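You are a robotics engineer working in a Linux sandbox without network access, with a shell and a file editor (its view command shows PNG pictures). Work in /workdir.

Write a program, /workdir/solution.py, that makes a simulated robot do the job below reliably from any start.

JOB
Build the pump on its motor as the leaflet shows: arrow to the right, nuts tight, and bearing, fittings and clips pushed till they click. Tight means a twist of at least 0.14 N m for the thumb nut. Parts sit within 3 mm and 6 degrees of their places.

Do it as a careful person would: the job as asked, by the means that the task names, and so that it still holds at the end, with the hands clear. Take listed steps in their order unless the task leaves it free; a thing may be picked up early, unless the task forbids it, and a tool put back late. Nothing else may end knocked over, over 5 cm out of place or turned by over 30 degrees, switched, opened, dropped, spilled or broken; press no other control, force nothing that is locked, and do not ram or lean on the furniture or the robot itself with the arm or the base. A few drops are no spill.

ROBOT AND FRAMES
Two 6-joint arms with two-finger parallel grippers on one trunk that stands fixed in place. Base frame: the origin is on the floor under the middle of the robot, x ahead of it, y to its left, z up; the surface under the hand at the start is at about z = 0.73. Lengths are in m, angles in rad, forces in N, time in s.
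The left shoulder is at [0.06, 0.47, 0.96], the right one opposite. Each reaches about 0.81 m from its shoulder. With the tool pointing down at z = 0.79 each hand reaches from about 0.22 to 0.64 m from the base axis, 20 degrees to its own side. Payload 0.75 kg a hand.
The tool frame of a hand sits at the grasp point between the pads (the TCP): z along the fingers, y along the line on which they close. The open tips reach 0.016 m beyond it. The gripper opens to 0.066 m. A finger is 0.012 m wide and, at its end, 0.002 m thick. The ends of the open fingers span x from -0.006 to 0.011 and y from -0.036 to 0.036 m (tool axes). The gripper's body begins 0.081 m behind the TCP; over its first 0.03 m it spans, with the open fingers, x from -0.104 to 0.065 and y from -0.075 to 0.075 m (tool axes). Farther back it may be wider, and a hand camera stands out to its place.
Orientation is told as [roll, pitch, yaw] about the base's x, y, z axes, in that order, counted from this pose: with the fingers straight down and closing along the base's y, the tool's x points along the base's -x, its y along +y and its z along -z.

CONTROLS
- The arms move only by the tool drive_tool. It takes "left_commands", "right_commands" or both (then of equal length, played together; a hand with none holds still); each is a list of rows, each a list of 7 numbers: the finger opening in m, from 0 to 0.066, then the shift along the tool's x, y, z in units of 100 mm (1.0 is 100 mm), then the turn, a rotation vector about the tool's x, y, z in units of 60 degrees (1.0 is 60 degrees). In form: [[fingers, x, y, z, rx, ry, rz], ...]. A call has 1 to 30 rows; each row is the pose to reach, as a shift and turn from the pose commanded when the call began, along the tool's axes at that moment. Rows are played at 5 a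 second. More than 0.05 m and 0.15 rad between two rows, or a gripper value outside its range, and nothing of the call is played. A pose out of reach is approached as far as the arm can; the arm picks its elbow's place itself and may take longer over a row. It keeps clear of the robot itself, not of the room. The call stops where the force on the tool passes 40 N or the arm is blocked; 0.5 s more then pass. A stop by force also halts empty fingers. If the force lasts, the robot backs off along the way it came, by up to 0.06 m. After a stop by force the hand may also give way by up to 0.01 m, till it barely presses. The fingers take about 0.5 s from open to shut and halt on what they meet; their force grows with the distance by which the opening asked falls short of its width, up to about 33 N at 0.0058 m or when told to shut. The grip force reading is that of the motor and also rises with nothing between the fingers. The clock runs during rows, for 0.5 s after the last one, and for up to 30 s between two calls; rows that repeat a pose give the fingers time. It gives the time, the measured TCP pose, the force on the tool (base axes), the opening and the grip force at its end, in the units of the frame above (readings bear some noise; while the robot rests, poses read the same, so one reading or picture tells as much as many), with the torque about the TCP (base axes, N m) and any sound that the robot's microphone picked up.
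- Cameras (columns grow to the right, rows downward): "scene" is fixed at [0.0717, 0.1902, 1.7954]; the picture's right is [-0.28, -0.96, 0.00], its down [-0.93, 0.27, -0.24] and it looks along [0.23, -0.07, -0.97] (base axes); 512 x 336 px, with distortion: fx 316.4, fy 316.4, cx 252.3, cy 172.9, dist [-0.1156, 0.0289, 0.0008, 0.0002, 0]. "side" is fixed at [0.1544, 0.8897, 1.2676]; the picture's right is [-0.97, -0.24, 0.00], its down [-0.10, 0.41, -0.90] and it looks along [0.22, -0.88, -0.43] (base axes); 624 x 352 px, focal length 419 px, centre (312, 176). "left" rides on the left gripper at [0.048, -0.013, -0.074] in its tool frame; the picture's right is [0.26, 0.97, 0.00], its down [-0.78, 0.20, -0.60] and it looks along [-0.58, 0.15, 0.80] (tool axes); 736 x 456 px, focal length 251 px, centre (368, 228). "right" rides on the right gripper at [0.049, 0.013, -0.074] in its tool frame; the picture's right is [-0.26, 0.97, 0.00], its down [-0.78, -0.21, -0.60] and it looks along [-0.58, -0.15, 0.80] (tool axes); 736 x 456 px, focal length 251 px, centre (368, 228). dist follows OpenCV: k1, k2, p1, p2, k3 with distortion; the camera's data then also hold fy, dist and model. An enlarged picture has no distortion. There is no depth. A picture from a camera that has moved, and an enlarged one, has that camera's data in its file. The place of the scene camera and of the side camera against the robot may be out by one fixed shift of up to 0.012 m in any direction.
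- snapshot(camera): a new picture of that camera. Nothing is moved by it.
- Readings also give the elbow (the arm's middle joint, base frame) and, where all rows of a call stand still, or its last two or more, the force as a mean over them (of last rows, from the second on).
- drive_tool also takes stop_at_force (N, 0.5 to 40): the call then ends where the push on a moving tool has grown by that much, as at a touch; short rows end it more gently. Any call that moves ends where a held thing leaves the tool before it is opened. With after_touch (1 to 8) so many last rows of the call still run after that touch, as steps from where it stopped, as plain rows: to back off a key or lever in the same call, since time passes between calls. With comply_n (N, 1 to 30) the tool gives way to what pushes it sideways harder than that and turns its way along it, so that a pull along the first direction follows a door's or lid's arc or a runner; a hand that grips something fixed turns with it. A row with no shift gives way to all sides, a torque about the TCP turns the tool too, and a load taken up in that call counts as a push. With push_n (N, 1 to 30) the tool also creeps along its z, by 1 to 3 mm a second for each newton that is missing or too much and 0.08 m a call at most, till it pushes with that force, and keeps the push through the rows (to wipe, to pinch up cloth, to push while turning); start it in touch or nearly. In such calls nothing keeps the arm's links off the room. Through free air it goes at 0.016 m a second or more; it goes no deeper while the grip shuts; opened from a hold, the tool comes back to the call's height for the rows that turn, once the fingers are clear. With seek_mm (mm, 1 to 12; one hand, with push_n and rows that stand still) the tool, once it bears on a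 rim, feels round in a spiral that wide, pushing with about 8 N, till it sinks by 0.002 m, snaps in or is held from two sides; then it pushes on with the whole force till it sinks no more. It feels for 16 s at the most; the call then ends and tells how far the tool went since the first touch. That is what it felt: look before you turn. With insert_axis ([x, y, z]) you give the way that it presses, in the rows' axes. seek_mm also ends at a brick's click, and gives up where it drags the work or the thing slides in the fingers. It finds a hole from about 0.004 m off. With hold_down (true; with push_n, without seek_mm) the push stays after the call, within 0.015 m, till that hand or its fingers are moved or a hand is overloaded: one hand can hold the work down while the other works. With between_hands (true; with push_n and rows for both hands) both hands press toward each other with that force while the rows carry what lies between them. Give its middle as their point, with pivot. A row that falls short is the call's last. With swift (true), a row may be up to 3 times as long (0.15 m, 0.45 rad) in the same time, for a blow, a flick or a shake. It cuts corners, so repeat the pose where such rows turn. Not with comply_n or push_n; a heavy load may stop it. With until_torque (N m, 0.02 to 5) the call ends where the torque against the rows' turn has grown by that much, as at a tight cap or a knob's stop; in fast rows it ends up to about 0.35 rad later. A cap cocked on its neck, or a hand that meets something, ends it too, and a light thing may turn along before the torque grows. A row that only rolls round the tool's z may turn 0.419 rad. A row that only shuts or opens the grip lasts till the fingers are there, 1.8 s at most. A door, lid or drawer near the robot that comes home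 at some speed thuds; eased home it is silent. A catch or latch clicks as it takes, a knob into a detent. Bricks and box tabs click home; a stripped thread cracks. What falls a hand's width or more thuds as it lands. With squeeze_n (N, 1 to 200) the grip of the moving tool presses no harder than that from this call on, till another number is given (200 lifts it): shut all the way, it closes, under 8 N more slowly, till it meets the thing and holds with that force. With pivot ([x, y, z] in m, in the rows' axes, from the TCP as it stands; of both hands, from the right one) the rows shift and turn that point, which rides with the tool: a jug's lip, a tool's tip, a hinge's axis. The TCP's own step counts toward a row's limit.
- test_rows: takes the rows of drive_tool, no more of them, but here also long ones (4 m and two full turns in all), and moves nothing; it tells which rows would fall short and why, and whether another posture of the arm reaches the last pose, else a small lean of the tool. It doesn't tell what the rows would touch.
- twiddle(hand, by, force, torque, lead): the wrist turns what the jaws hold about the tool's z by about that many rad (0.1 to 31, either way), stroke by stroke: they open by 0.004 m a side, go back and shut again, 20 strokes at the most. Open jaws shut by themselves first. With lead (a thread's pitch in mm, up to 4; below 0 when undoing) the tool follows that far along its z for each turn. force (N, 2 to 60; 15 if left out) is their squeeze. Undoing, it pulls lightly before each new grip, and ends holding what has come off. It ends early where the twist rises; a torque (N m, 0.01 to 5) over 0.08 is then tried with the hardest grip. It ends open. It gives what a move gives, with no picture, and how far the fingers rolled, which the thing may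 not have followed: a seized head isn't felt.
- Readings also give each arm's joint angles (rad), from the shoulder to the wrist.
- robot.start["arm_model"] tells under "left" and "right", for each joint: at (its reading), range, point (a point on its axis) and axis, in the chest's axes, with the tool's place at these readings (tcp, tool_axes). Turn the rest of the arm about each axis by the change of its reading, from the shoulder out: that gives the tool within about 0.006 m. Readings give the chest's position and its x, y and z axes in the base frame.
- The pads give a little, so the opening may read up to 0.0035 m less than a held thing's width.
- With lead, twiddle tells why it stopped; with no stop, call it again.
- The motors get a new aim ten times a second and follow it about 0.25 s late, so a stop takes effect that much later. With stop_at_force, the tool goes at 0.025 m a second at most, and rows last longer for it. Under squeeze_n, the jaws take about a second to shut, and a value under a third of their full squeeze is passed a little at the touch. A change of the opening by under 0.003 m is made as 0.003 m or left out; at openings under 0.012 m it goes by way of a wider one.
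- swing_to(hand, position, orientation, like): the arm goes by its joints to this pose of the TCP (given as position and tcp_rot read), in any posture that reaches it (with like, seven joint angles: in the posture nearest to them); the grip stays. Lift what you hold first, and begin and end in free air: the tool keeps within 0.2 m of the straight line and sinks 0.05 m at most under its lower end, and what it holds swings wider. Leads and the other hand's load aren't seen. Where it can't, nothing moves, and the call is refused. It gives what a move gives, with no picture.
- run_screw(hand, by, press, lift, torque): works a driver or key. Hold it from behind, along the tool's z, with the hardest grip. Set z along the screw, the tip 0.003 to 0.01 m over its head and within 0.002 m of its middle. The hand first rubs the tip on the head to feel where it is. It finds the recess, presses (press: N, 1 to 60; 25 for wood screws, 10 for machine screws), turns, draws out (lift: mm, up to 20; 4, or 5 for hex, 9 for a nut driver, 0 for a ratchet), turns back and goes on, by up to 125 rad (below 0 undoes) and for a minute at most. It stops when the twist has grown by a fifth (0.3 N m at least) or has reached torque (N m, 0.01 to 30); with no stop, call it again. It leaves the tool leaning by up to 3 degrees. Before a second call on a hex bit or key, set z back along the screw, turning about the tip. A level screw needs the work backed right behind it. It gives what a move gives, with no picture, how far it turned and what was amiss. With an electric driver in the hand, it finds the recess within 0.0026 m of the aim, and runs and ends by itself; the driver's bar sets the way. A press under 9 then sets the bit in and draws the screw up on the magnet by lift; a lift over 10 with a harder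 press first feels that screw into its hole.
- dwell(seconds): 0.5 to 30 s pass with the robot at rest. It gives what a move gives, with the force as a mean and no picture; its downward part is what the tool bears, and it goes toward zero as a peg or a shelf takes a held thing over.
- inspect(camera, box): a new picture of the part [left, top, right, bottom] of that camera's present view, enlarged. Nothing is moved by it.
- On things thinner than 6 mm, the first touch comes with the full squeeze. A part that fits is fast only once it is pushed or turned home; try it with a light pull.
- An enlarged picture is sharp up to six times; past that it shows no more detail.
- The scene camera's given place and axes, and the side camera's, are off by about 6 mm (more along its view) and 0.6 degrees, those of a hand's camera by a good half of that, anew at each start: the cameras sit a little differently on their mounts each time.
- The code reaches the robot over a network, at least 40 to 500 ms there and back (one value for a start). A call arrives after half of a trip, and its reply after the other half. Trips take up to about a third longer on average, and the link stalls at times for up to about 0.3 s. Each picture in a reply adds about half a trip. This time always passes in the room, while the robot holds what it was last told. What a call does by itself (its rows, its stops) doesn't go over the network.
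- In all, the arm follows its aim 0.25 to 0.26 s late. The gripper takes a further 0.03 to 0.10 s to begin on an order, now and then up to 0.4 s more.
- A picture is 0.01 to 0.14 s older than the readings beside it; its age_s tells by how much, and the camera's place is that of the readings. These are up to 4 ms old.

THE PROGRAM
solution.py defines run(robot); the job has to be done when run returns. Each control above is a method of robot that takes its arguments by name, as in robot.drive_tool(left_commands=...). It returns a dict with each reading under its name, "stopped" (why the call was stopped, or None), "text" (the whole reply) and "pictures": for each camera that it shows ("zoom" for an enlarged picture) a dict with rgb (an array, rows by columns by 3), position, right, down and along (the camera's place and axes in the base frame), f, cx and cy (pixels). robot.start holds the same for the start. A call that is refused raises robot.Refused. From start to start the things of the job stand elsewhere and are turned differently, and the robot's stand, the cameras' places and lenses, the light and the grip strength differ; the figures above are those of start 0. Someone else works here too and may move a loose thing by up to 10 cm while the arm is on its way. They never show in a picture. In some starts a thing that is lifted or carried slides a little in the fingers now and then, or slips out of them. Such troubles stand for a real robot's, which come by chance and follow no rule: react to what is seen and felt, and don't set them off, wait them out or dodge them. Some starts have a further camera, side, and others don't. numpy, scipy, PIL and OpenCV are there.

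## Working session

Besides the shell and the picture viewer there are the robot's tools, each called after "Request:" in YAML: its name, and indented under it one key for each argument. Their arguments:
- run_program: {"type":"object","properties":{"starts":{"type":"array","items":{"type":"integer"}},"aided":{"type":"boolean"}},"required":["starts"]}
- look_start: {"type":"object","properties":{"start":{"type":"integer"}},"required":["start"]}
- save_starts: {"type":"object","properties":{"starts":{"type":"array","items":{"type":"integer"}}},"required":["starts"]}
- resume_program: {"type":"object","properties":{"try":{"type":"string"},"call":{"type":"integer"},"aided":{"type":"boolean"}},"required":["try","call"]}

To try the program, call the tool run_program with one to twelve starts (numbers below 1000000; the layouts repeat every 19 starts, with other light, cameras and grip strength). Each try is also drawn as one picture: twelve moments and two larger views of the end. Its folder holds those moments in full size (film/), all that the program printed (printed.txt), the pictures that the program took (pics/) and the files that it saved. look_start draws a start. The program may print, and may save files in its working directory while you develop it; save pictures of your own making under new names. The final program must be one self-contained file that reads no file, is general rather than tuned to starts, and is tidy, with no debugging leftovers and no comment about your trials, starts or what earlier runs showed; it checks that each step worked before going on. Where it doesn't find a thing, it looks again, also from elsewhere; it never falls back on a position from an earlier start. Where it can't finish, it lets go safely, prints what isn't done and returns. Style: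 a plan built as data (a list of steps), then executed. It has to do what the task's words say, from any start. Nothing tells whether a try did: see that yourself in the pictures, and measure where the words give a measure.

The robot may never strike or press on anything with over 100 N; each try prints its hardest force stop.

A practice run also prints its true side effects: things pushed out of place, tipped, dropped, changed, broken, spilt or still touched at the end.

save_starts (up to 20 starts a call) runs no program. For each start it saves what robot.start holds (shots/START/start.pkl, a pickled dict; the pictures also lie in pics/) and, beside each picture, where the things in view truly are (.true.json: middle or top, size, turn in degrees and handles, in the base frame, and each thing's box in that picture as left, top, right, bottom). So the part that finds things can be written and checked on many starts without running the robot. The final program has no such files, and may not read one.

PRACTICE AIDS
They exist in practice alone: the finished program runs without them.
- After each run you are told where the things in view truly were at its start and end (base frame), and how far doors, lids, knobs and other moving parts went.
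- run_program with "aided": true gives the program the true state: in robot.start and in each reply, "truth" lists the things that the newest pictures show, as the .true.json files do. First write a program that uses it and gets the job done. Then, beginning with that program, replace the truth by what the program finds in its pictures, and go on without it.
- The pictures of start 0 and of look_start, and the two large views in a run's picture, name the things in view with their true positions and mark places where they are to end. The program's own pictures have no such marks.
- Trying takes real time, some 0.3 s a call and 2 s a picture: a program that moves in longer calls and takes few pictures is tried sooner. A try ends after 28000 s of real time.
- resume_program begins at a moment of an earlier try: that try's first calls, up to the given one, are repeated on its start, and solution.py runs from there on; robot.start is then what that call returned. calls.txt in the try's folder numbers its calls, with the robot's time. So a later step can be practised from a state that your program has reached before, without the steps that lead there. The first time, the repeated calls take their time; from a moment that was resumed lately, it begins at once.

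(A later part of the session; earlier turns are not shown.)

View /workdir/runs/002_start0/film.png

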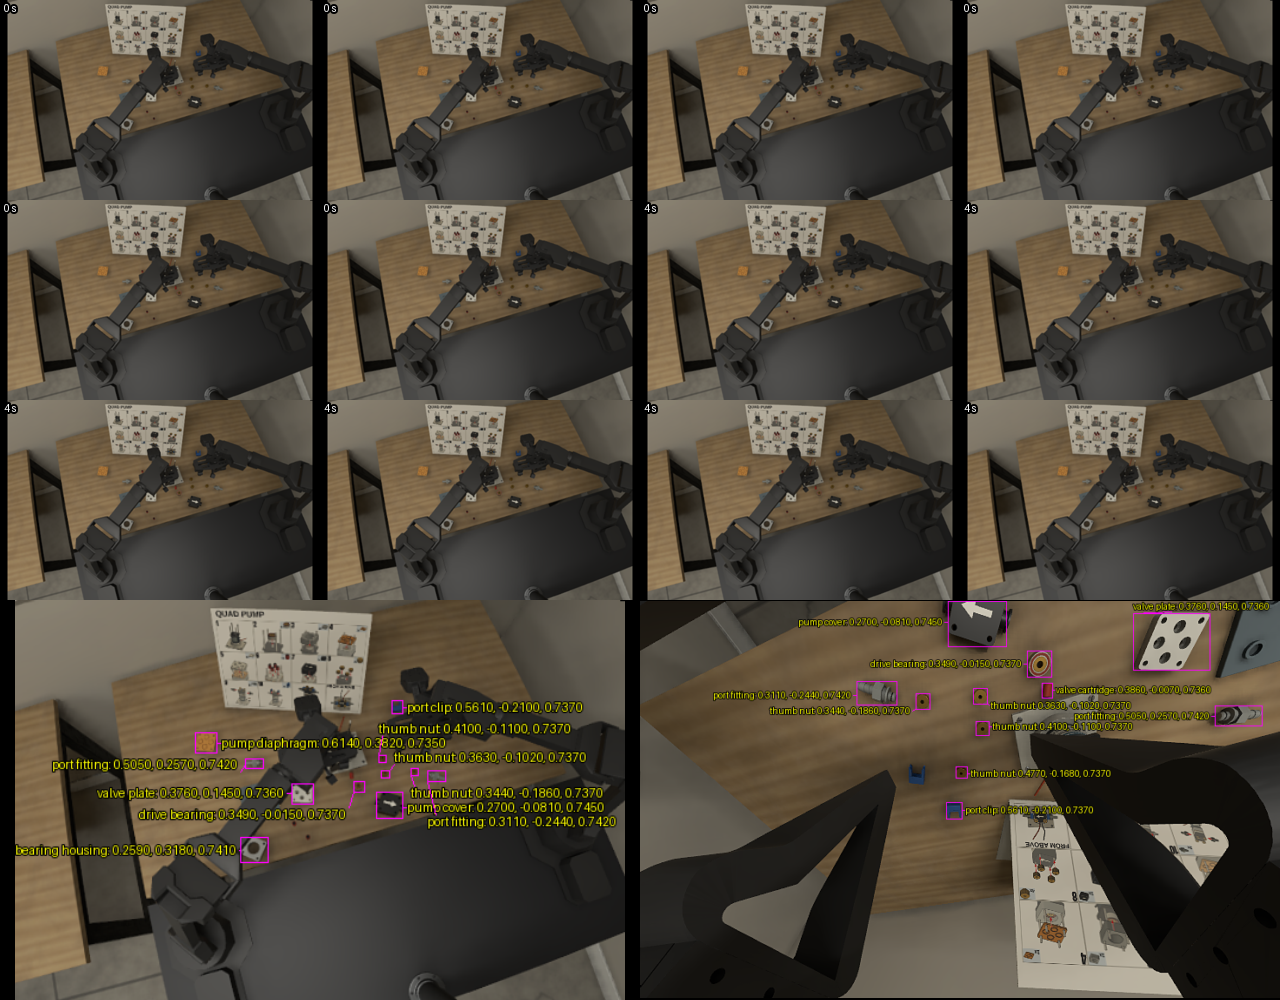

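View /workdir/runs/002_start0/pics/001_zoom.png

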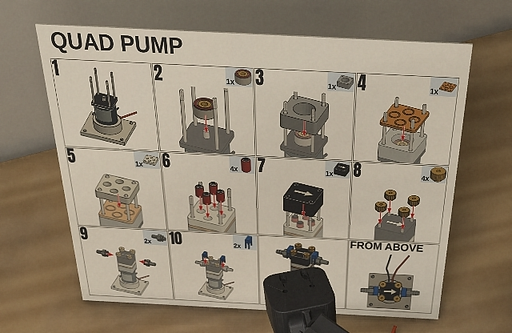

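View /workdir/runs/002_start0/pics/002_zoom.png

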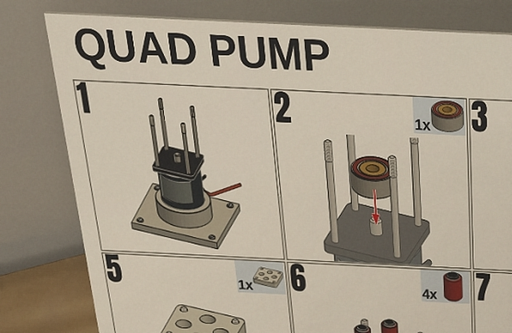

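View /workdir/runs/002_start0/pics/006_zoom.png

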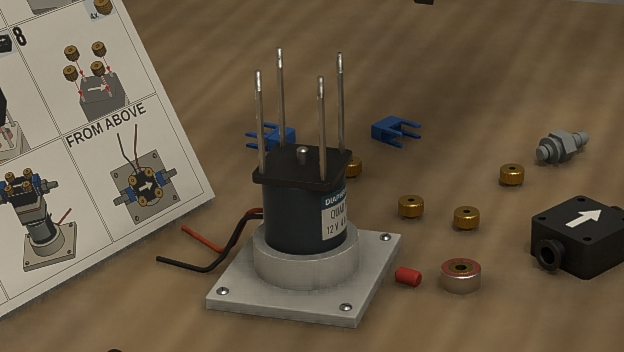

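```bash
cd /workdir; mkdir -p dev; cat > dev/mont.py <<'E'
import sys, cv2, numpy as np
def mont(files, out, cols=3, scale=1.0, label=True, gamma=1.0):
    ims=[]
    for f in files:
        im=cv2.imread(f) if isinstance(f,str) else f
        if im is None: continue
        if scale!=1: im=cv2.resize(im,None,fx=scale,fy=scale,interpolation=cv2.INTER_AREA if scale<1 else cv2.INTER_CUBIC)
        if gamma!=1: im=(255*(im/255.)**gamma).astype(np.uint8)
        if label and isinstance(f,str): cv2.putText(im,'/'.join(f.split('/')[-3:]).replace('pics/',''),(3,12),0,0.4,(0,255,255),1)
        ims.append(im)
    h=max(i.shape[0] for i in ims); w=max(i.shape[1] for i in ims)
    rows=(len(ims)+cols-1)//cols
    M=np.zeros((rows*h,cols*w,3),np.uint8)
    for k,i in enumerate(ims):
        r,c=divmod(k,cols); M[r*h:r*h+i.shape[0],c*w:c*w+i.shape[1]]=i
    cv2.imwrite(out,M)
if __name__=='__main__':
    mont(sys.argv[5:],sys.argv[1],int(sys.argv[2]),float(sys.argv[3]),gamma=float(sys.argv[4]))
E
python3 dev/mont.py dev/m.png 4 0.9 1 $(for i in $(seq 0 18); do echo shots/$i/pics/000_scene.png; done)
python3 - <<'E'
import json,pickle,numpy as np
for s in range(19):
    st=pickle.load(open(f'/workdir/shots/{s}/start.pkl','rb'))
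    th=json.load(open(f'/workdir/shots/{s}/pics/000_scene.true.json'))['things']
    print(s, [ (k,p['rgb'].shape[:2],round(p['f'])) for k,p in st['pictures'].items()], st['pictures']['scene']['position'], st['left_position'], len(th))
    print('   ', '; '.join(f"{t['name'].split()[-1][:5]} {t['centre'][0]:.2f},{t['centre'][1]:.2f},{t['centre'][2]:.3f} t{t['tilt']}" for t in th))
E
```

```text
0 [('scene', (336, 512), 316), ('right', (456, 736), 251), ('left', (456, 736), 251), ('side', (352, 624), 419)] [0.0717 0.1902 1.7954] [0.3351, 0.1119, 1.0152] 16
    housi 0.26,0.32,0.741 t0; diaph 0.61,0.38,0.735 t0; plate 0.38,0.14,0.736 t0; cartr 0.25,0.17,0.739 t0; cartr 0.29,0.19,0.739 t0; cartr 0.54,0.15,0.739 t0; cartr 0.39,-0.01,0.736 t90; cover 0.27,-0.08,0.745 t0; beari 0.35,-0.01,0.737 t0; nut 0.36,-0.10,0.737 t0; nut 0.34,-0.19,0.737 t0; nut 0.48,-0.17,0.737 t0; nut 0.41,-0.11,0.737 t0; fitti 0.51,0.26,0.742 t90; clip 0.56,-0.21,0.737 t90; fitti 0.31,-0.24,0.742 t90
1 [('scene', (336, 512), 328), ('right', (456, 736), 251), ('left', (456, 736), 251), ('side', (352, 624), 464)] [0.7354 0.4227 1.5707] [0.2872, 0.0316, 1.065] 16
    housi 0.43,0.03,0.741 t0; diaph 0.46,0.15,0.735 t0; plate 0.56,0.18,0.736 t0; cartr 0.39,0.14,0.736 t90; cartr 0.50,-0.02,0.739 t0; cartr 0.53,0.08,0.739 t0; cartr 0.28,-0.06,0.739 t0; cover 0.30,0.03,0.745 t0; beari 0.19,0.09,0.737 t0; nut 0.39,-0.23,0.737 t0; nut 0.23,-0.19,0.737 t0; nut 0.53,-0.20,0.737 t0; nut 0.48,-0.28,0.737 t0; fitti 0.47,0.27,0.742 t90; clip 0.56,-0.32,0.737 t90; fitti 0.32,-0.33,0.742 t90
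2 [('scene', (336, 512), 333), ('right', (456, 736), 251), ('left', (456, 736), 251), ('side', (352, 624), 426)] [ 0.2045 -0.6611  1.4008] [0.3382, 0.2465, 1.059] 16
    housi 0.54,0.27,0.741 t0; diaph 0.60,0.18,0.735 t0; plate 0.33,0.12,0.736 t0; cartr 0.30,0.29,0.739 t0; cartr 0.38,0.25,0.739 t0; cartr 0.64,0.39,0.739 t0; cartr 0.61,0.27,0.739 t0; cover 0.45,-0.28,0.745 t0; beari 0.45,0.32,0.737 t0; nut 0.34,0.02,0.737 t0; nut 0.28,0.04,0.737 t0; nut 0.50,-0.04,0.737 t0; nut 0.40,-0.04,0.737 t0; fitti 0.41,0.53,0.742 t90; clip 0.57,-0.01,0.737 t90; fitti 0.34,-0.13,0.742 t90
3 [('scene', (336, 512), 373), ('right', (456, 736), 251), ('left', (456, 736), 251), ('side', (352, 624), 484)] [0.7189 0.5107 1.6272] [0.3143, 0.1621, 1.0853] 16
    housi 0.28,0.06,0.741 t0; diaph 0.25,0.41,0.735 t0; plate 0.25,0.19,0.736 t0; cartr 0.33,0.30,0.736 t90; cartr 0.57,0.23,0.739 t0; cartr 0.45,0.16,0.739 t0; cartr 0.58,0.32,0.739 t0; cover 0.40,-0.39,0.745 t0; beari 0.36,0.12,0.737 t0; nut 0.27,-0.09,0.737 t0; nut 0.28,-0.14,0.737 t0; nut 0.44,-0.12,0.737 t0; nut 0.49,-0.26,0.737 t0; fitti 0.32,0.36,0.742 t90; clip 0.50,-0.18,0.737 t90; fitti 0.37,-0.23,0.742 t90
4 [('scene', (336, 512), 342), ('right', (456, 736), 251), ('left', (456, 736), 251), ('side', (352, 624), 398)] [ 0.1835 -0.6711  1.46  ] [0.265, 0.117, 1.0669] 16
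    housi 0.34,-0.12,0.741 t0; diaph 0.64,0.09,0.735 t0; plate 0.31,0.30,0.736 t0; cartr 0.33,0.11,0.739 t0; cartr 0.44,0.16,0.739 t0; cartr 0.43,0.13,0.739 t0; cartr 0.52,0.31,0.739 t0; cover 0.35,-0.01,0.745 t0; beari 0.42,0.04,0.737 t0; nut 0.56,-0.12,0.737 t0; nut 0.47,-0.26,0.737 t0; nut 0.47,-0.11,0.737 t0; nut 0.60,-0.13,0.737 t0; fitti 0.39,0.41,0.742 t90; clip 0.53,-0.19,0.737 t90; fitti 0.42,-0.18,0.742 t90
5 [('scene', (336, 512), 334), ('right', (456, 736), 251), ('left', (456, 736), 251), ('side', (352, 624), 392)] [ 0.2066 -0.6525  1.5682] [0.3604, 0.2119, 1.0606] 16
    housi 0.28,0.38,0.741 t0; diaph 0.31,0.04,0.735 t0; plate 0.61,0.13,0.736 t0; cartr 0.47,0.35,0.739 t0; cartr 0.50,0.14,0.739 t0; cartr 0.34,0.21,0.739 t0; cartr 0.43,0.42,0.739 t0; cover 0.56,0.05,0.745 t0; beari 0.29,0.12,0.737 t0; nut 0.29,-0.12,0.737 t0; nut 0.29,-0.32,0.737 t0; nut 0.34,-0.14,0.737 t0; nut 0.29,-0.17,0.737 t0; fitti 0.41,0.35,0.742 t90; clip 0.39,-0.25,0.737 t90; fitti 0.39,-0.32,0.742 t90
6 [('scene', (336, 512), 336), ('right', (456, 736), 251), ('left', (456, 736), 251), ('side', (352, 624), 384)] [ 0.2785 -0.7407  1.4619] [0.286, 0.0426, 1.0459] 16
    housi 0.34,-0.11,0.741 t0; diaph 0.34,0.05,0.735 t0; plate 0.48,0.11,0.736 t0; cartr 0.66,0.19,0.739 t0; cartr 0.61,0.11,0.739 t0; cartr 0.59,-0.04,0.739 t0; cartr 0.26,0.04,0.739 t0; cover 0.57,-0.30,0.745 t0; beari 0.27,0.16,0.737 t0; nut 0.35,-0.25,0.737 t0; nut 0.39,-0.19,0.737 t0; nut 0.54,-0.21,0.737 t0; nut 0.50,-0.24,0.737 t0; fitti 0.38,0.36,0.742 t90; clip 0.50,-0.30,0.737 t90; fitti 0.34,-0.34,0.742 t90
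7 [('scene', (336, 512), 362), ('right', (456, 736), 251), ('left', (456, 736), 251), ('side', (352, 624), 405)] [ 0.0401 -0.8577  1.4532] [0.3395, 0.0977, 1.0147] 16
    housi 0.45,0.07,0.741 t0; diaph 0.54,-0.22,0.735 t0; plate 0.57,-0.04,0.736 t0; cartr 0.36,0.03,0.739 t0; cartr 0.31,-0.16,0.739 t0; cartr 0.24,0.17,0.739 t0; cartr 0.52,0.23,0.739 t0; cover 0.28,-0.49,0.745 t0; beari 0.28,0.05,0.737 t0; nut 0.25,-0.22,0.737 t0; nut 0.28,-0.32,0.737 t0; nut 0.30,-0.21,0.737 t0; nut 0.45,-0.25,0.737 t0; fitti 0.26,0.23,0.742 t90; clip 0.38,-0.20,0.737 t90; fitti 0.34,-0.34,0.742 t90
8 [('scene', (336, 512), 400), ('right', (456, 736), 251), ('left', (456, 736), 251), ('side', (352, 624), 405)] [ 0.1333 -0.395   1.6456] [0.3602, 0.2134, 1.05] 16
    housi 0.50,0.21,0.741 t0; diaph 0.60,0.40,0.735 t0; plate 0.46,0.60,0.736 t0; cartr 0.23,0.20,0.739 t0; cartr 0.32,0.20,0.739 t0; cartr 0.23,0.07,0.739 t0; cartr 0.38,0.21,0.739 t0; cover 0.52,-0.03,0.745 t0; beari 0.29,0.14,0.737 t0; nut 0.24,-0.00,0.737 t0; nut 0.32,0.02,0.737 t0; nut 0.51,0.04,0.737 t0; nut 0.44,-0.01,0.737 t0; fitti 0.43,0.50,0.742 t90; clip 0.34,-0.12,0.737 t90; fitti 0.40,-0.21,0.742 t90
9 [('scene', (336, 512), 316), ('right', (456, 736), 251), ('left', (456, 736), 251), ('side', (352, 624), 418)] [0.4871 0.8621 1.525 ] [0.3103, 0.172, 1.1126] 16
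    housi 0.22,0.10,0.741 t0; diaph 0.23,0.45,0.735 t0; plate 0.43,0.56,0.736 t0; cartr 0.27,0.20,0.739 t0; cartr 0.52,0.42,0.739 t0; cartr 0.61,0.20,0.739 t0; cover 0.50,0.28,0.745 t0; beari 0.41,0.25,0.737 t0; nut 0.46,0.01,0.737 t0; nut 0.30,-0.06,0.737 t0; nut 0.36,0.00,0.737 t0; nut 0.37,-0.13,0.737 t0; fitti 0.45,0.41,0.742 t90; clip 0.54,-0.06,0.737 t90; fitti 0.33,-0.20,0.742 t90; clip 0.42,-0.25,0.737 t90
10 [('scene', (336, 512), 415), ('right', (456, 736), 251), ('left', (456, 736), 251), ('side', (352, 624), 385)] [-0.0173 -0.0911  1.8272] [0.2881, -0.0098, 1.0136] 16
    housi 0.27,-0.13,0.741 t0; diaph 0.23,0.00,0.735 t0; plate 0.25,0.14,0.736 t0; cartr 0.33,-0.04,0.739 t0; cartr 0.37,0.17,0.748 t0; cartr 0.33,0.25,0.739 t0; cartr 0.44,0.02,0.739 t0; cover 0.25,-0.47,0.745 t0; beari 0.35,0.05,0.737 t0; nut 0.33,-0.25,0.737 t0; nut 0.36,-0.20,0.737 t0; nut 0.53,-0.20,0.737 t0; nut 0.28,-0.27,0.737 t0; fitti 0.49,0.34,0.742 t90; clip 0.34,-0.34,0.737 t90; fitti 0.34,-0.41,0.742 t90
11 [('scene', (336, 512), 415), ('right', (456, 736), 251), ('left', (456, 736), 251), ('side', (352, 624), 450)] [0.7409 0.7176 1.876 ] [0.2872, 0.0333, 1.0383] 16
    housi 0.50,-0.24,0.741 t0; diaph 0.24,0.28,0.735 t0; plate 0.53,0.15,0.736 t0; cartr 0.41,0.29,0.739 t0; cartr 0.24,0.22,0.739 t0; cartr 0.21,-0.07,0.739 t0; cartr 0.51,0.05,0.739 t0; cover 0.54,-0.06,0.745 t0; beari 0.32,0.01,0.737 t0; nut 0.32,-0.22,0.737 t0; nut 0.35,-0.26,0.737 t0; nut 0.32,-0.10,0.737 t0; nut 0.50,-0.32,0.737 t0; fitti 0.47,0.34,0.742 t90; clip 0.41,-0.32,0.737 t90; fitti 0.26,-0.39,0.742 t90
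12 [('scene', (336, 512), 415), ('right', (456, 736), 251), ('left', (456, 736), 251), ('side', (352, 624), 484)] [ 0.7201 -0.6179  1.8633] [0.3032, 0.1829, 1.0926] 16
    housi 0.33,0.13,0.741 t0; diaph 0.65,0.44,0.735 t0; plate 0.33,0.61,0.736 t0; cartr 0.37,0.35,0.736 t90; cartr 0.47,0.29,0.739 t0; cartr 0.36,0.19,0.739 t0; cartr 0.56,0.10,0.739 t0; cover 0.51,0.02,0.745 t0; beari 0.31,0.25,0.737 t0; nut 0.30,-0.05,0.737 t0; nut 0.27,0.07,0.737 t0; nut 0.37,0.03,0.737 t0; nut 0.46,-0.09,0.737 t0; fitti 0.43,0.59,0.742 t90; clip 0.40,-0.06,0.737 t90; fitti 0.32,-0.11,0.742 t90
13 [('scene', (336, 512), 325), ('right', (456, 736), 251), ('left', (456, 736), 251), ('side', (352, 624), 476)] [ 0.6558 -0.6131  1.6021] [0.3415, 0.0898, 1.0152] 16
    housi 0.63,0.33,0.741 t0; diaph 0.28,0.24,0.735 t0; plate 0.27,0.03,0.736 t0; cartr 0.28,0.13,0.739 t0; cartr 0.51,0.07,0.739 t0; cartr 0.29,0.34,0.739 t0; cartr 0.52,-0.14,0.739 t0; cover 0.50,-0.30,0.745 t0; beari 0.33,-0.08,0.737 t0; nut 0.24,-0.10,0.737 t0; nut 0.24,-0.17,0.737 t0; nut 0.36,-0.14,0.737 t0; nut 0.39,-0.22,0.737 t0; fitti 0.47,0.38,0.742 t90; clip 0.51,-0.19,0.737 t90; fitti 0.31,-0.33,0.742 t90
14 [('scene', (336, 512), 415), ('right', (456, 736), 251), ('left', (456, 736), 251), ('side', (352, 624), 372)] [-0.1362  0.8754  1.3677] [0.2963, 0.3633, 1.0527] 16
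    housi 0.30,0.29,0.741 t0; diaph 0.48,0.48,0.735 t0; plate 0.24,0.58,0.736 t0; cartr 0.37,0.29,0.739 t0; cartr 0.23,0.37,0.739 t0; cartr 0.32,0.22,0.739 t0; cartr 0.33,0.14,0.739 t0; cover 0.56,0.02,0.745 t0; beari 0.23,0.48,0.737 t0; nut 0.27,0.12,0.737 t0; nut 0.24,-0.00,0.737 t0; nut 0.39,0.10,0.737 t0; nut 0.44,0.09,0.737 t0; fitti 0.35,0.62,0.742 t90; clip 0.45,0.03,0.737 t90; fitti 0.40,-0.12,0.742 t90
15 [('scene', (336, 512), 387), ('right', (456, 736), 251), ('left', (456, 736), 251), ('side', (352, 624), 484)] [ 0.1181 -0.9346  1.4568] [0.2878, -0.0143, 1.0134] 16
    housi 0.33,-0.12,0.741 t0; diaph 0.65,-0.39,0.735 t0; plate 0.67,0.20,0.736 t0; cartr 0.36,-0.02,0.739 t0; cartr 0.54,-0.17,0.749 t0; cartr 0.44,-0.10,0.739 t0; cartr 0.32,0.16,0.739 t0; cover 0.39,-0.56,0.745 t0; beari 0.30,-0.05,0.737 t0; nut 0.36,-0.26,0.737 t0; nut 0.33,-0.39,0.737 t0; nut 0.61,-0.31,0.737 t0; nut 0.55,-0.36,0.737 t0; fitti 0.44,0.21,0.742 t90; clip 0.50,-0.37,0.737 t90; fitti 0.41,-0.38,0.742 t90
16 [('scene', (336, 512), 415), ('right', (456, 736), 251), ('left', (456, 736), 251), ('side', (352, 624), 398)] [ 0.0678 -0.8483  1.4741] [0.3518, 0.0249, 1.014] 16
    housi 0.26,-0.19,0.741 t0; diaph 0.55,-0.07,0.735 t0; plate 0.46,0.10,0.736 t0; cartr 0.24,-0.03,0.739 t0; cartr 0.32,0.06,0.739 t0; cartr 0.28,-0.03,0.739 t0; cartr 0.42,-0.04,0.749 t0; cover 0.50,-0.27,0.745 t0; beari 0.23,0.11,0.737 t0; nut 0.28,-0.08,0.737 t0; nut 0.35,-0.21,0.737 t0; nut 0.42,-0.23,0.737 t0; nut 0.40,-0.30,0.737 t0; fitti 0.35,0.32,0.742 t90; clip 0.34,-0.42,0.737 t90; fitti 0.30,-0.28,0.742 t90
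17 [('scene', (336, 512), 323), ('right', (456, 736), 251), ('left', (456, 736), 251), ('side', (352, 624), 439)] [ 0.186  -0.7409  1.4396] [0.3451, 0.0737, 1.0146] 16
    housi 0.58,-0.15,0.741 t0; diaph 0.30,0.33,0.735 t0; plate 0.55,0.08,0.736 t0; cartr 0.47,0.24,0.739 t0; cartr 0.39,0.08,0.739 t0; cartr 0.49,0.09,0.739 t0; cartr 0.32,-0.08,0.739 t0; cover 0.27,-0.38,0.745 t0; beari 0.45,0.08,0.737 t0; nut 0.44,-0.21,0.737 t0; nut 0.38,-0.23,0.737 t0; nut 0.38,-0.13,0.737 t0; nut 0.36,-0.07,0.737 t0; fitti 0.52,0.21,0.742 t90; clip 0.54,-0.24,0.737 t90; fitti 0.30,-0.28,0.742 t90
18 [('scene', (336, 512), 339), ('right', (456, 736), 251), ('left', (456, 736), 251), ('side', (352, 624), 387)] [0.5285 0.5547 1.6069] [0.2831, 0.0573, 1.0509] 16
    housi 0.25,0.32,0.741 t0; diaph 0.26,0.01,0.735 t0; plate 0.54,0.28,0.736 t0; cartr 0.28,0.15,0.739 t0; cartr 0.43,0.27,0.739 t0; cartr 0.46,0.24,0.739 t0; cartr 0.43,-0.19,0.739 t0; cover 0.57,-0.05,0.745 t0; beari 0.33,0.02,0.737 t0; nut 0.40,-0.28,0.737 t0; nut 0.45,-0.25,0.737 t0; nut 0.56,-0.13,0.737 t0; nut 0.34,-0.26,0.737 t0; fitti 0.43,0.34,0.742 t90; clip 0.49,-0.35,0.747 t0; fitti 0.31,-0.34,0.742 t90
```

View /workdir/dev/m.png

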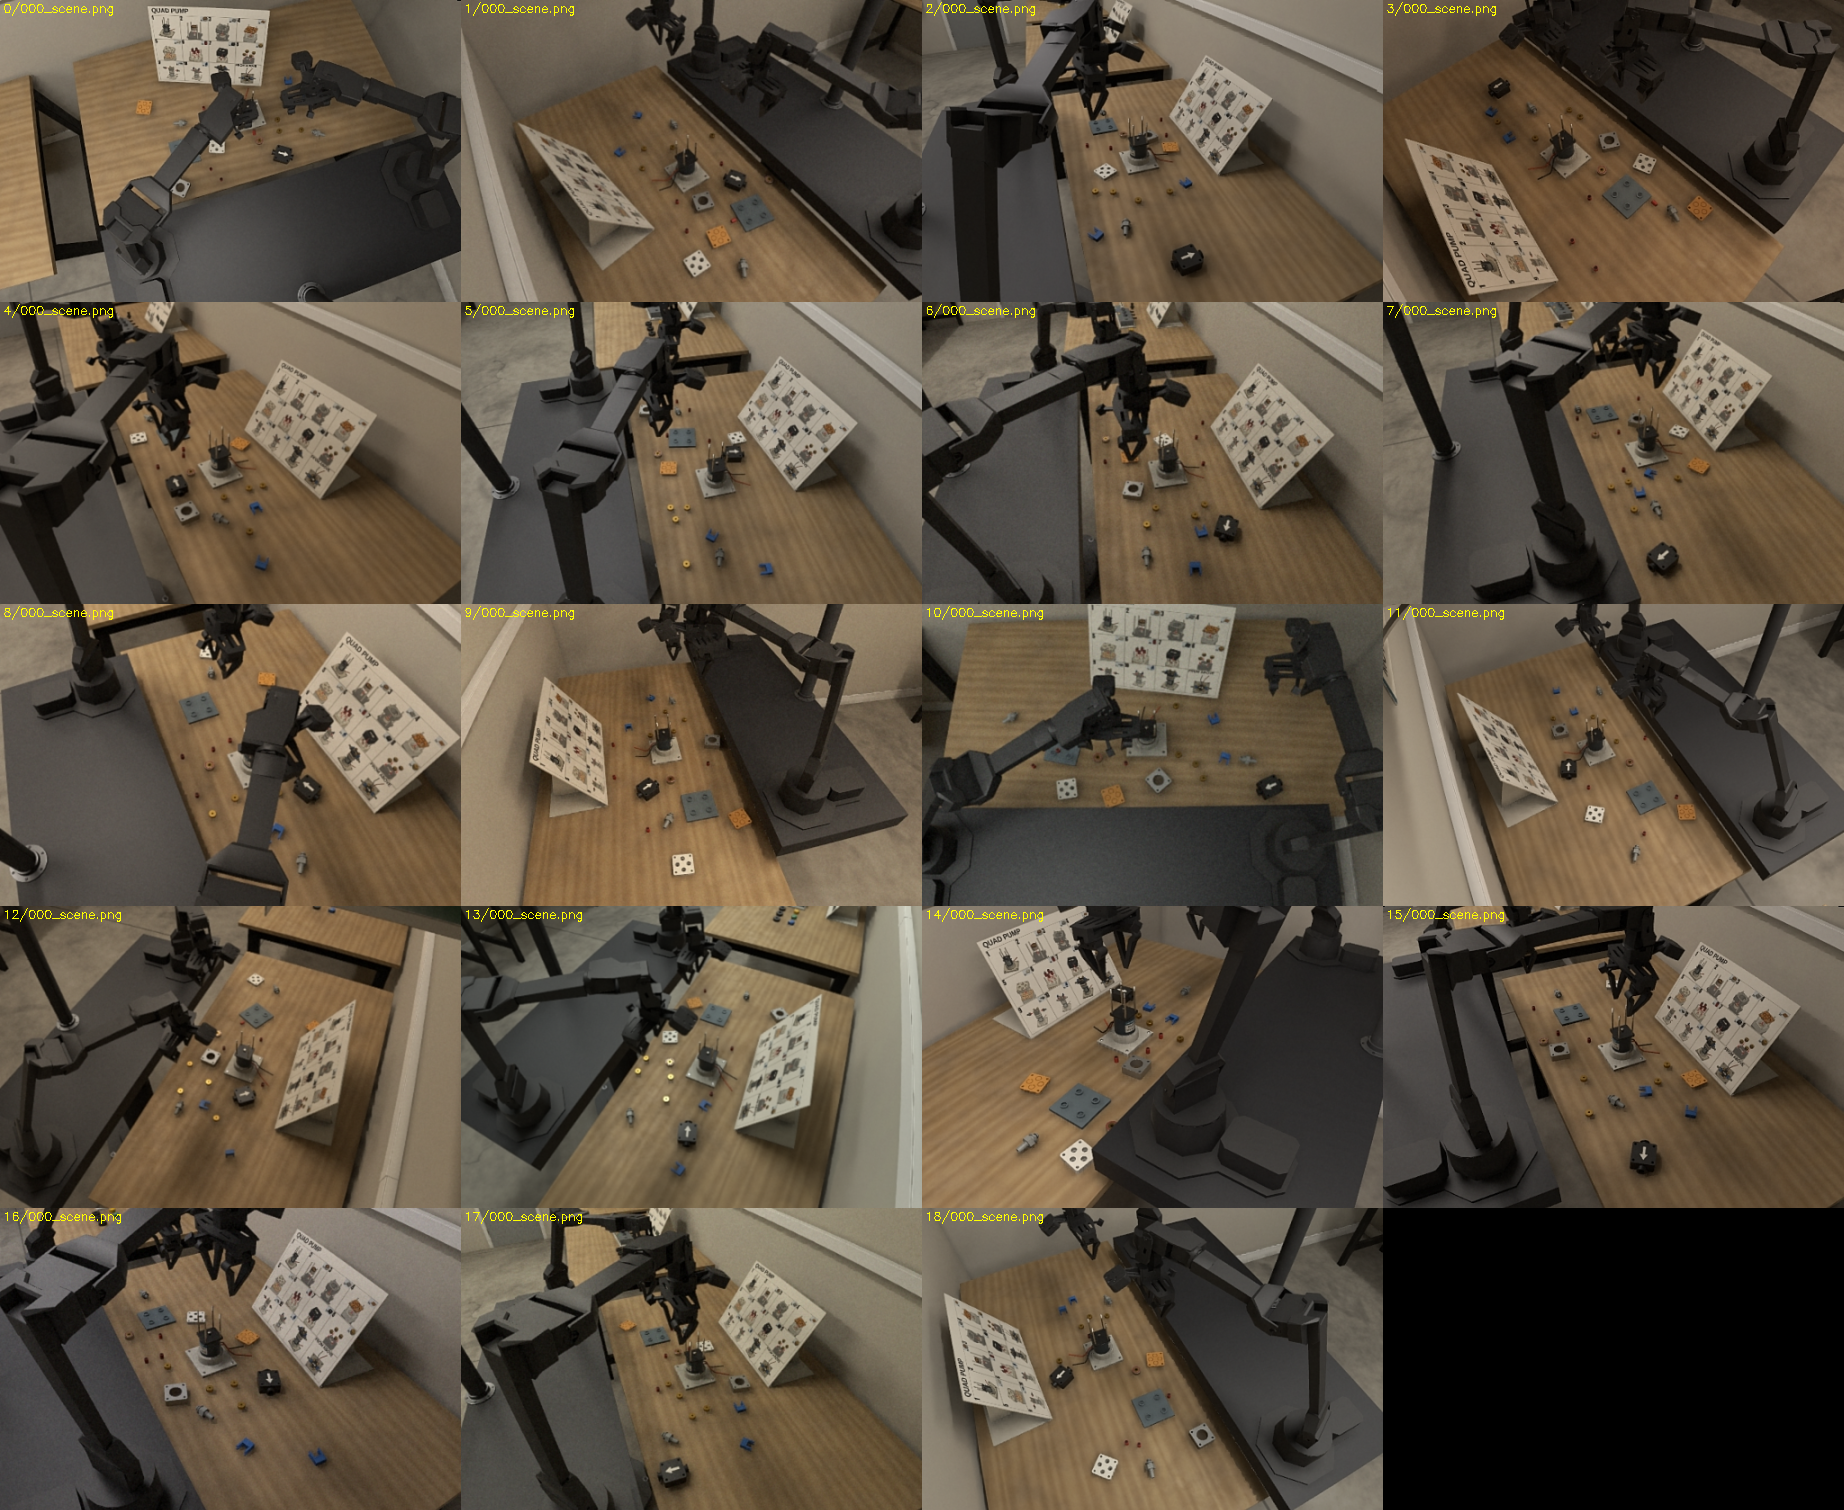

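```bash
cd /workdir; python3 - <<'E'
import json,pickle,numpy as np
np.set_printoptions(precision=3,suppress=True)
for s in range(19):
    st=pickle.load(open(f'/workdir/shots/{s}/start.pkl','rb'))
    am=st['arm_model']
    print(s, st['chest position'], np.array(st['chest axes'])[0], am['left']['point'][1], am['right']['point'][1], st['left_position'], st['right_position'], st['left_tcp_rot'], st['right_tcp_rot'])
print({k:(v if k!='rgb' else v.dtype) for k,v in st['pictures']['scene'].items()})
print({k:(v if k!='rgb' else v.dtype) for k,v in st['pictures']['left'].items()})
E
python3 dev/mont.py dev/m.png 4 0.75 0.8 $(for i in $(seq 0 18); do echo shots/$i/pics/000_side.png; done)
```

```text
0 [-0.0, -0.0002, 0.9601] [1. 0. 0.] [0.06, 0.47, 0.0] [0.06, -0.47, 0.0] [0.3351, 0.1119, 1.0152] [0.3335, -0.115, 1.0156] [0.017, 0.014, -0.004] [-0.016, 0.012, 0.005]
1 [0.0001, -0.0001, 0.96] [1. 0. 0.] [0.06, 0.47, 0.0] [0.06, -0.47, 0.0] [0.2872, 0.0316, 1.065] [0.3367, -0.3043, 1.1023] [0.021, 0.011, -0.005] [-0.009, 0.018, 0.003]
2 [-0.0001, 0.0001, 0.9599] [1. 0. 0.] [0.06, 0.47, 0.0] [0.06, -0.47, 0.0] [0.3382, 0.2465, 1.059] [0.2835, -0.0534, 1.0799] [0.012, 0.012, 0.0] [-0.017, 0.011, 0.011]
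3 [-0.0002, -0.0, 0.9599] [1. 0. 0.] [0.06, 0.47, 0.0] [0.06, -0.47, 0.0] [0.3143, 0.1621, 1.0853] [0.3346, -0.1123, 1.0154] [0.016, 0.016, -0.005] [-0.017, 0.01, 0.004]
4 [-0.0001, 0.0, 0.96] [1. 0. 0.] [0.06, 0.47, 0.0] [0.06, -0.47, 0.0] [0.265, 0.117, 1.0669] [0.3191, -0.1516, 1.0558] [0.019, 0.01, -0.005] [-0.016, 0.012, 0.003]
5 [0.0, 0.0001, 0.9601] [1. 0. 0.] [0.06, 0.47, 0.0] [0.06, -0.47, 0.0] [0.3604, 0.2119, 1.0606] [0.276, -0.0852, 1.0664] [0.012, 0.016, -0.003] [-0.019, 0.01, 0.005]
6 [0.0, 0.0001, 0.9601] [1. 0. 0.] [0.06, 0.47, 0.0] [0.06, -0.47, 0.0] [0.286, 0.0426, 1.0459] [0.3264, -0.2618, 1.058] [0.019, 0.013, -0.004] [-0.012, 0.014, 0.003]
7 [0.0001, -0.0001, 0.9598] [1. 0. 0.] [0.06, 0.47, 0.0] [0.06, -0.47, 0.0] [0.3395, 0.0977, 1.0147] [0.3213, -0.2682, 1.1165] [0.016, 0.016, -0.003] [-0.012, 0.014, 0.002]
8 [0.0001, 0.0001, 0.9599] [1. 0. 0.] [0.06, 0.47, 0.0] [0.06, -0.47, 0.0] [0.3602, 0.2134, 1.05] [0.3459, -0.0657, 1.0143] [0.014, 0.016, -0.001] [-0.02, 0.014, 0.007]
9 [0.0001, 0.0001, 0.9598] [1. 0. 0.] [0.06, 0.47, 0.0] [0.06, -0.47, 0.0] [0.3103, 0.172, 1.1126] [0.3269, -0.1304, 1.0156] [0.016, 0.014, -0.002] [-0.016, 0.016, 0.005]
10 [-0.0, -0.0001, 0.9598] [1. 0. 0.] [0.06, 0.47, 0.0] [0.06, -0.47, 0.0] [0.2881, -0.0098, 1.0136] [0.4041, -0.4309, 1.0616] [0.021, 0.012, -0.005] [-0.002, 0.019, 0.0]
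11 [0.0001, 0.0001, 0.9601] [1. 0. 0.] [0.06, 0.47, 0.0] [0.06, -0.47, 0.0] [0.2872, 0.0333, 1.0383] [0.3426, -0.2402, 1.0895] [0.021, 0.012, -0.004] [-0.014, 0.014, 0.002]
12 [0.0001, -0.0, 0.96] [1. 0. 0.] [0.06, 0.47, 0.0] [0.06, -0.47, 0.0] [0.3032, 0.1829, 1.0926] [0.3448, -0.0705, 1.0144] [0.014, 0.014, -0.003] [-0.019, 0.014, 0.007]
13 [0.0, 0.0, 0.9601] [1. 0. 0.] [0.06, 0.47, 0.0] [0.06, -0.47, 0.0] [0.3415, 0.0898, 1.0152] [0.3772, -0.2473, 1.0578] [0.017, 0.014, -0.005] [-0.012, 0.017, 0.002]
14 [-0.0001, 0.0001, 0.96] [1. 0. 0.] [0.06, 0.47, 0.0] [0.06, -0.47, 0.0] [0.2963, 0.3633, 1.0527] [0.2872, -0.0062, 1.0137] [0.009, 0.014, -0.002] [-0.023, 0.012, 0.007]
15 [-0.0001, 0.0001, 0.9599] [1. 0. 0.] [0.06, 0.47, 0.0] [0.06, -0.47, 0.0] [0.2878, -0.0143, 1.0134] [0.4279, -0.3653, 1.0443] [0.023, 0.01, -0.007] [-0.009, 0.021, 0.002]
16 [0.0001, 0.0, 0.9599] [1. 0. 0.] [0.06, 0.47, 0.0] [0.06, -0.47, 0.0] [0.3518, 0.0249, 1.014] [0.3389, -0.3225, 1.1273] [0.019, 0.013, -0.005] [-0.009, 0.018, 0.0]
17 [-0.0, 0.0001, 0.9601] [1. 0. 0.] [0.06, 0.47, 0.0] [0.06, -0.47, 0.0] [0.3451, 0.0737, 1.0146] [0.3537, -0.2216, 1.0572] [0.017, 0.01, -0.003] [-0.012, 0.016, 0.005]
18 [-0.0001, -0.0001, 0.9599] [1. 0. 0.] [0.06, 0.47, 0.0] [0.06, -0.47, 0.0] [0.2831, 0.0573, 1.0509] [0.3659, -0.2524, 1.0477] [0.021, 0.012, -0.003] [-0.011, 0.016, 0.005]
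{'position': array([0.528, 0.555, 1.607]), 'right': array([-0.91 ,  0.414,  0.   ]), 'down': array([ 0.34 ,  0.747, -0.571]), 'along': array([-0.237, -0.52 , -0.821]), 'f': 339.1, 'cx': 252.3, 'cy': 172.9, 'fy': 339.2, 'dist': array([-0.116,  0.029,  0.001,  0.   ,  0.   ]), 'model': 'radial', 'age_s': 0.02, 'rgb': dtype('uint8')}
{'position': array([0.235, 0.042, 1.124]), 'right': array([-0.252,  0.968,  0.022]), 'down': array([0.784, 0.191, 0.591]), 'along': array([ 0.568,  0.166, -0.806]), 'f': 250.6, 'cx': 368.0, 'cy': 228.0, 'age_s': 0.043, 'rgb': dtype('uint8')}
```

View /workdir/dev/m.png

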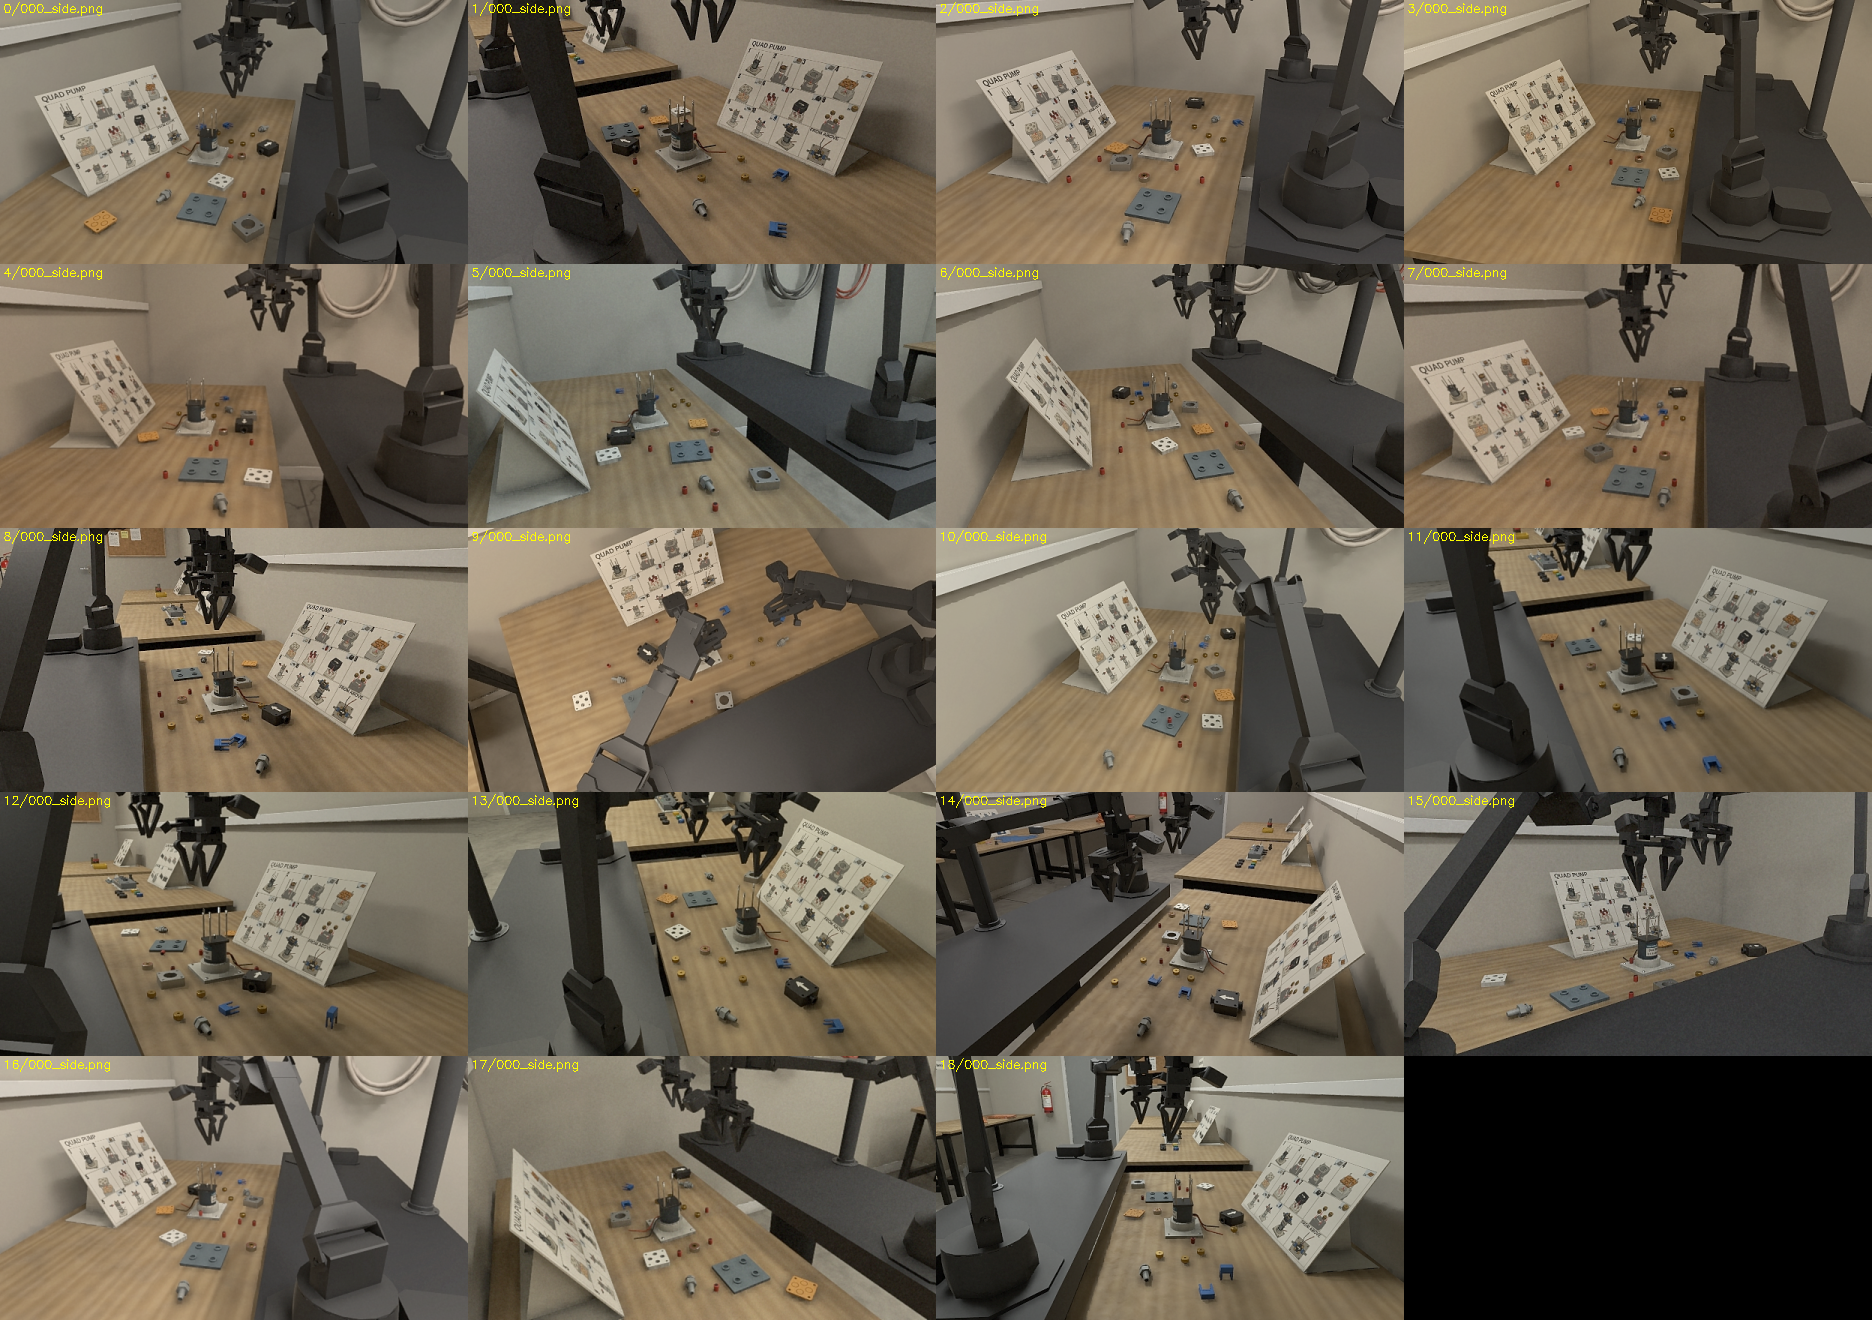

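```bash
cd /workdir; cat > dev/base0.py <<'E'
import numpy as np, pickle, os, time
from scipy.spatial.transform import Rotation as Rot
np.set_printoptions(precision=4,suppress=True,linewidth=160)
DOWN=np.diag([-1.,1,-1])
def rv(v): return Rot.from_rotvec(v).as_matrix()
def lg(R): return Rot.from_matrix(R).as_rotvec()
def rpy(a): return Rot.from_euler('xyz',a).as_matrix()@DOWN
def T(R,p):
    M=np.eye(4); M[:3,:3]=R; M[:3,3]=p; return M
def pose(r,h): return T(rpy(r[h+'_tcp_rot']),r[h+'_position'])
class Bot:
    def __init__(s,robot):
        s.robot=robot; s.r=robot.start; s.g={'left':.066,'right':.066}; s.log=[]
        s.log.append(('start',{},robot.start))
    def call(s,name,**k):
        t=time.time()
        r=getattr(s.robot,name)(**k)
        s.log.append((name,k,r))
        if 'left_position' in r: s.r=r
        r['wall']=time.time()-t
        return r
    def pose(s,h): return pose(s.r,h)
    def rows(s,h,M,step=.04,turn=.13,hold=0,n=None):
        P=s.pose(h); d=P[:3,:3].T@(M[:3,3]-P[:3,3]); w=lg(P[:3,:3].T@M[:3,:3])
        n=n or int(max(1,np.ceil(max(np.linalg.norm(d)/step,np.linalg.norm(w)/turn))))
        R=[[s.g[h],*(d*(i+1)/n*10),*(w*(i+1)/n/np.radians(60))] for i in range(n)]
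        return [[float(x) for x in r] for r in R+[R[-1]]*hold]
    def go(s,h,M,step=.04,turn=.13,hold=0,n=None,**k):
        return s.call('drive_tool',**{h+'_commands':s.rows(h,M,step,turn,hold,n)},**k)
    def grip(s,h,g,**k):
        s.g[h]=g
        return s.call('drive_tool',**{h+'_commands':[[g,0,0,0,0,0,0]]*2},**k)
    def save(s,n='log.pkl'):
        pickle.dump(s.log,open(n,'wb'))
E
cat > solution.py <<'E'
import sys,os
sys.path.insert(0,'/workdir/dev')
from base0 import *
def run(robot):
    print(os.getcwd(), os.cpu_count())
    b=Bot(robot)
    r=b.go('left',T(rpy([0,0,0]),[0.30,0.35,1.0])); print(r['text'], r['wall'], r['pictures'].keys())
    r=b.go('right',T(rpy([0,0,0]),[0.30,-0.3,1.0])); print(r['text'], r['wall'], r['pictures'].keys())
    r=b.go('left',T(rpy([0,-0.4,0]),[0.48,0.2,0.98])); print(r['text'], r['wall'], r['pictures'].keys())
    r=b.call('snapshot',camera='left'); print(r['text'], r['wall'], r['pictures'].keys())
    r=b.call('snapshot',camera='scene'); print(r['text'], r['wall'], r['pictures'].keys())
    for box in ([220,5,300,55],[160,5,215,40],[195,5,250,45],[160,35,215,70],[195,35,250,70],[230,35,285,70],[160,60,215,95],[195,60,250,95],[230,60,285,95],[250,35,305,70],[250,60,305,95],[240,90,320,150]):
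        r=b.call('inspect',camera='scene',box=box)
    print(r['text'], r['wall'], r['pictures'].keys(), {k:v for k,v in r['pictures']['zoom'].items() if k!='rgb'}, r['pictures']['zoom']['rgb'].shape, r.keys())
    r=b.call('test_rows',left_commands=[[0.066,0,-3,0,0,0,0]]); print(r['text'], r['wall'])
    r=b.call('dwell',seconds=1); print(r['text'], r['wall'])
    b.save()
E
```

```text
(no output)
```

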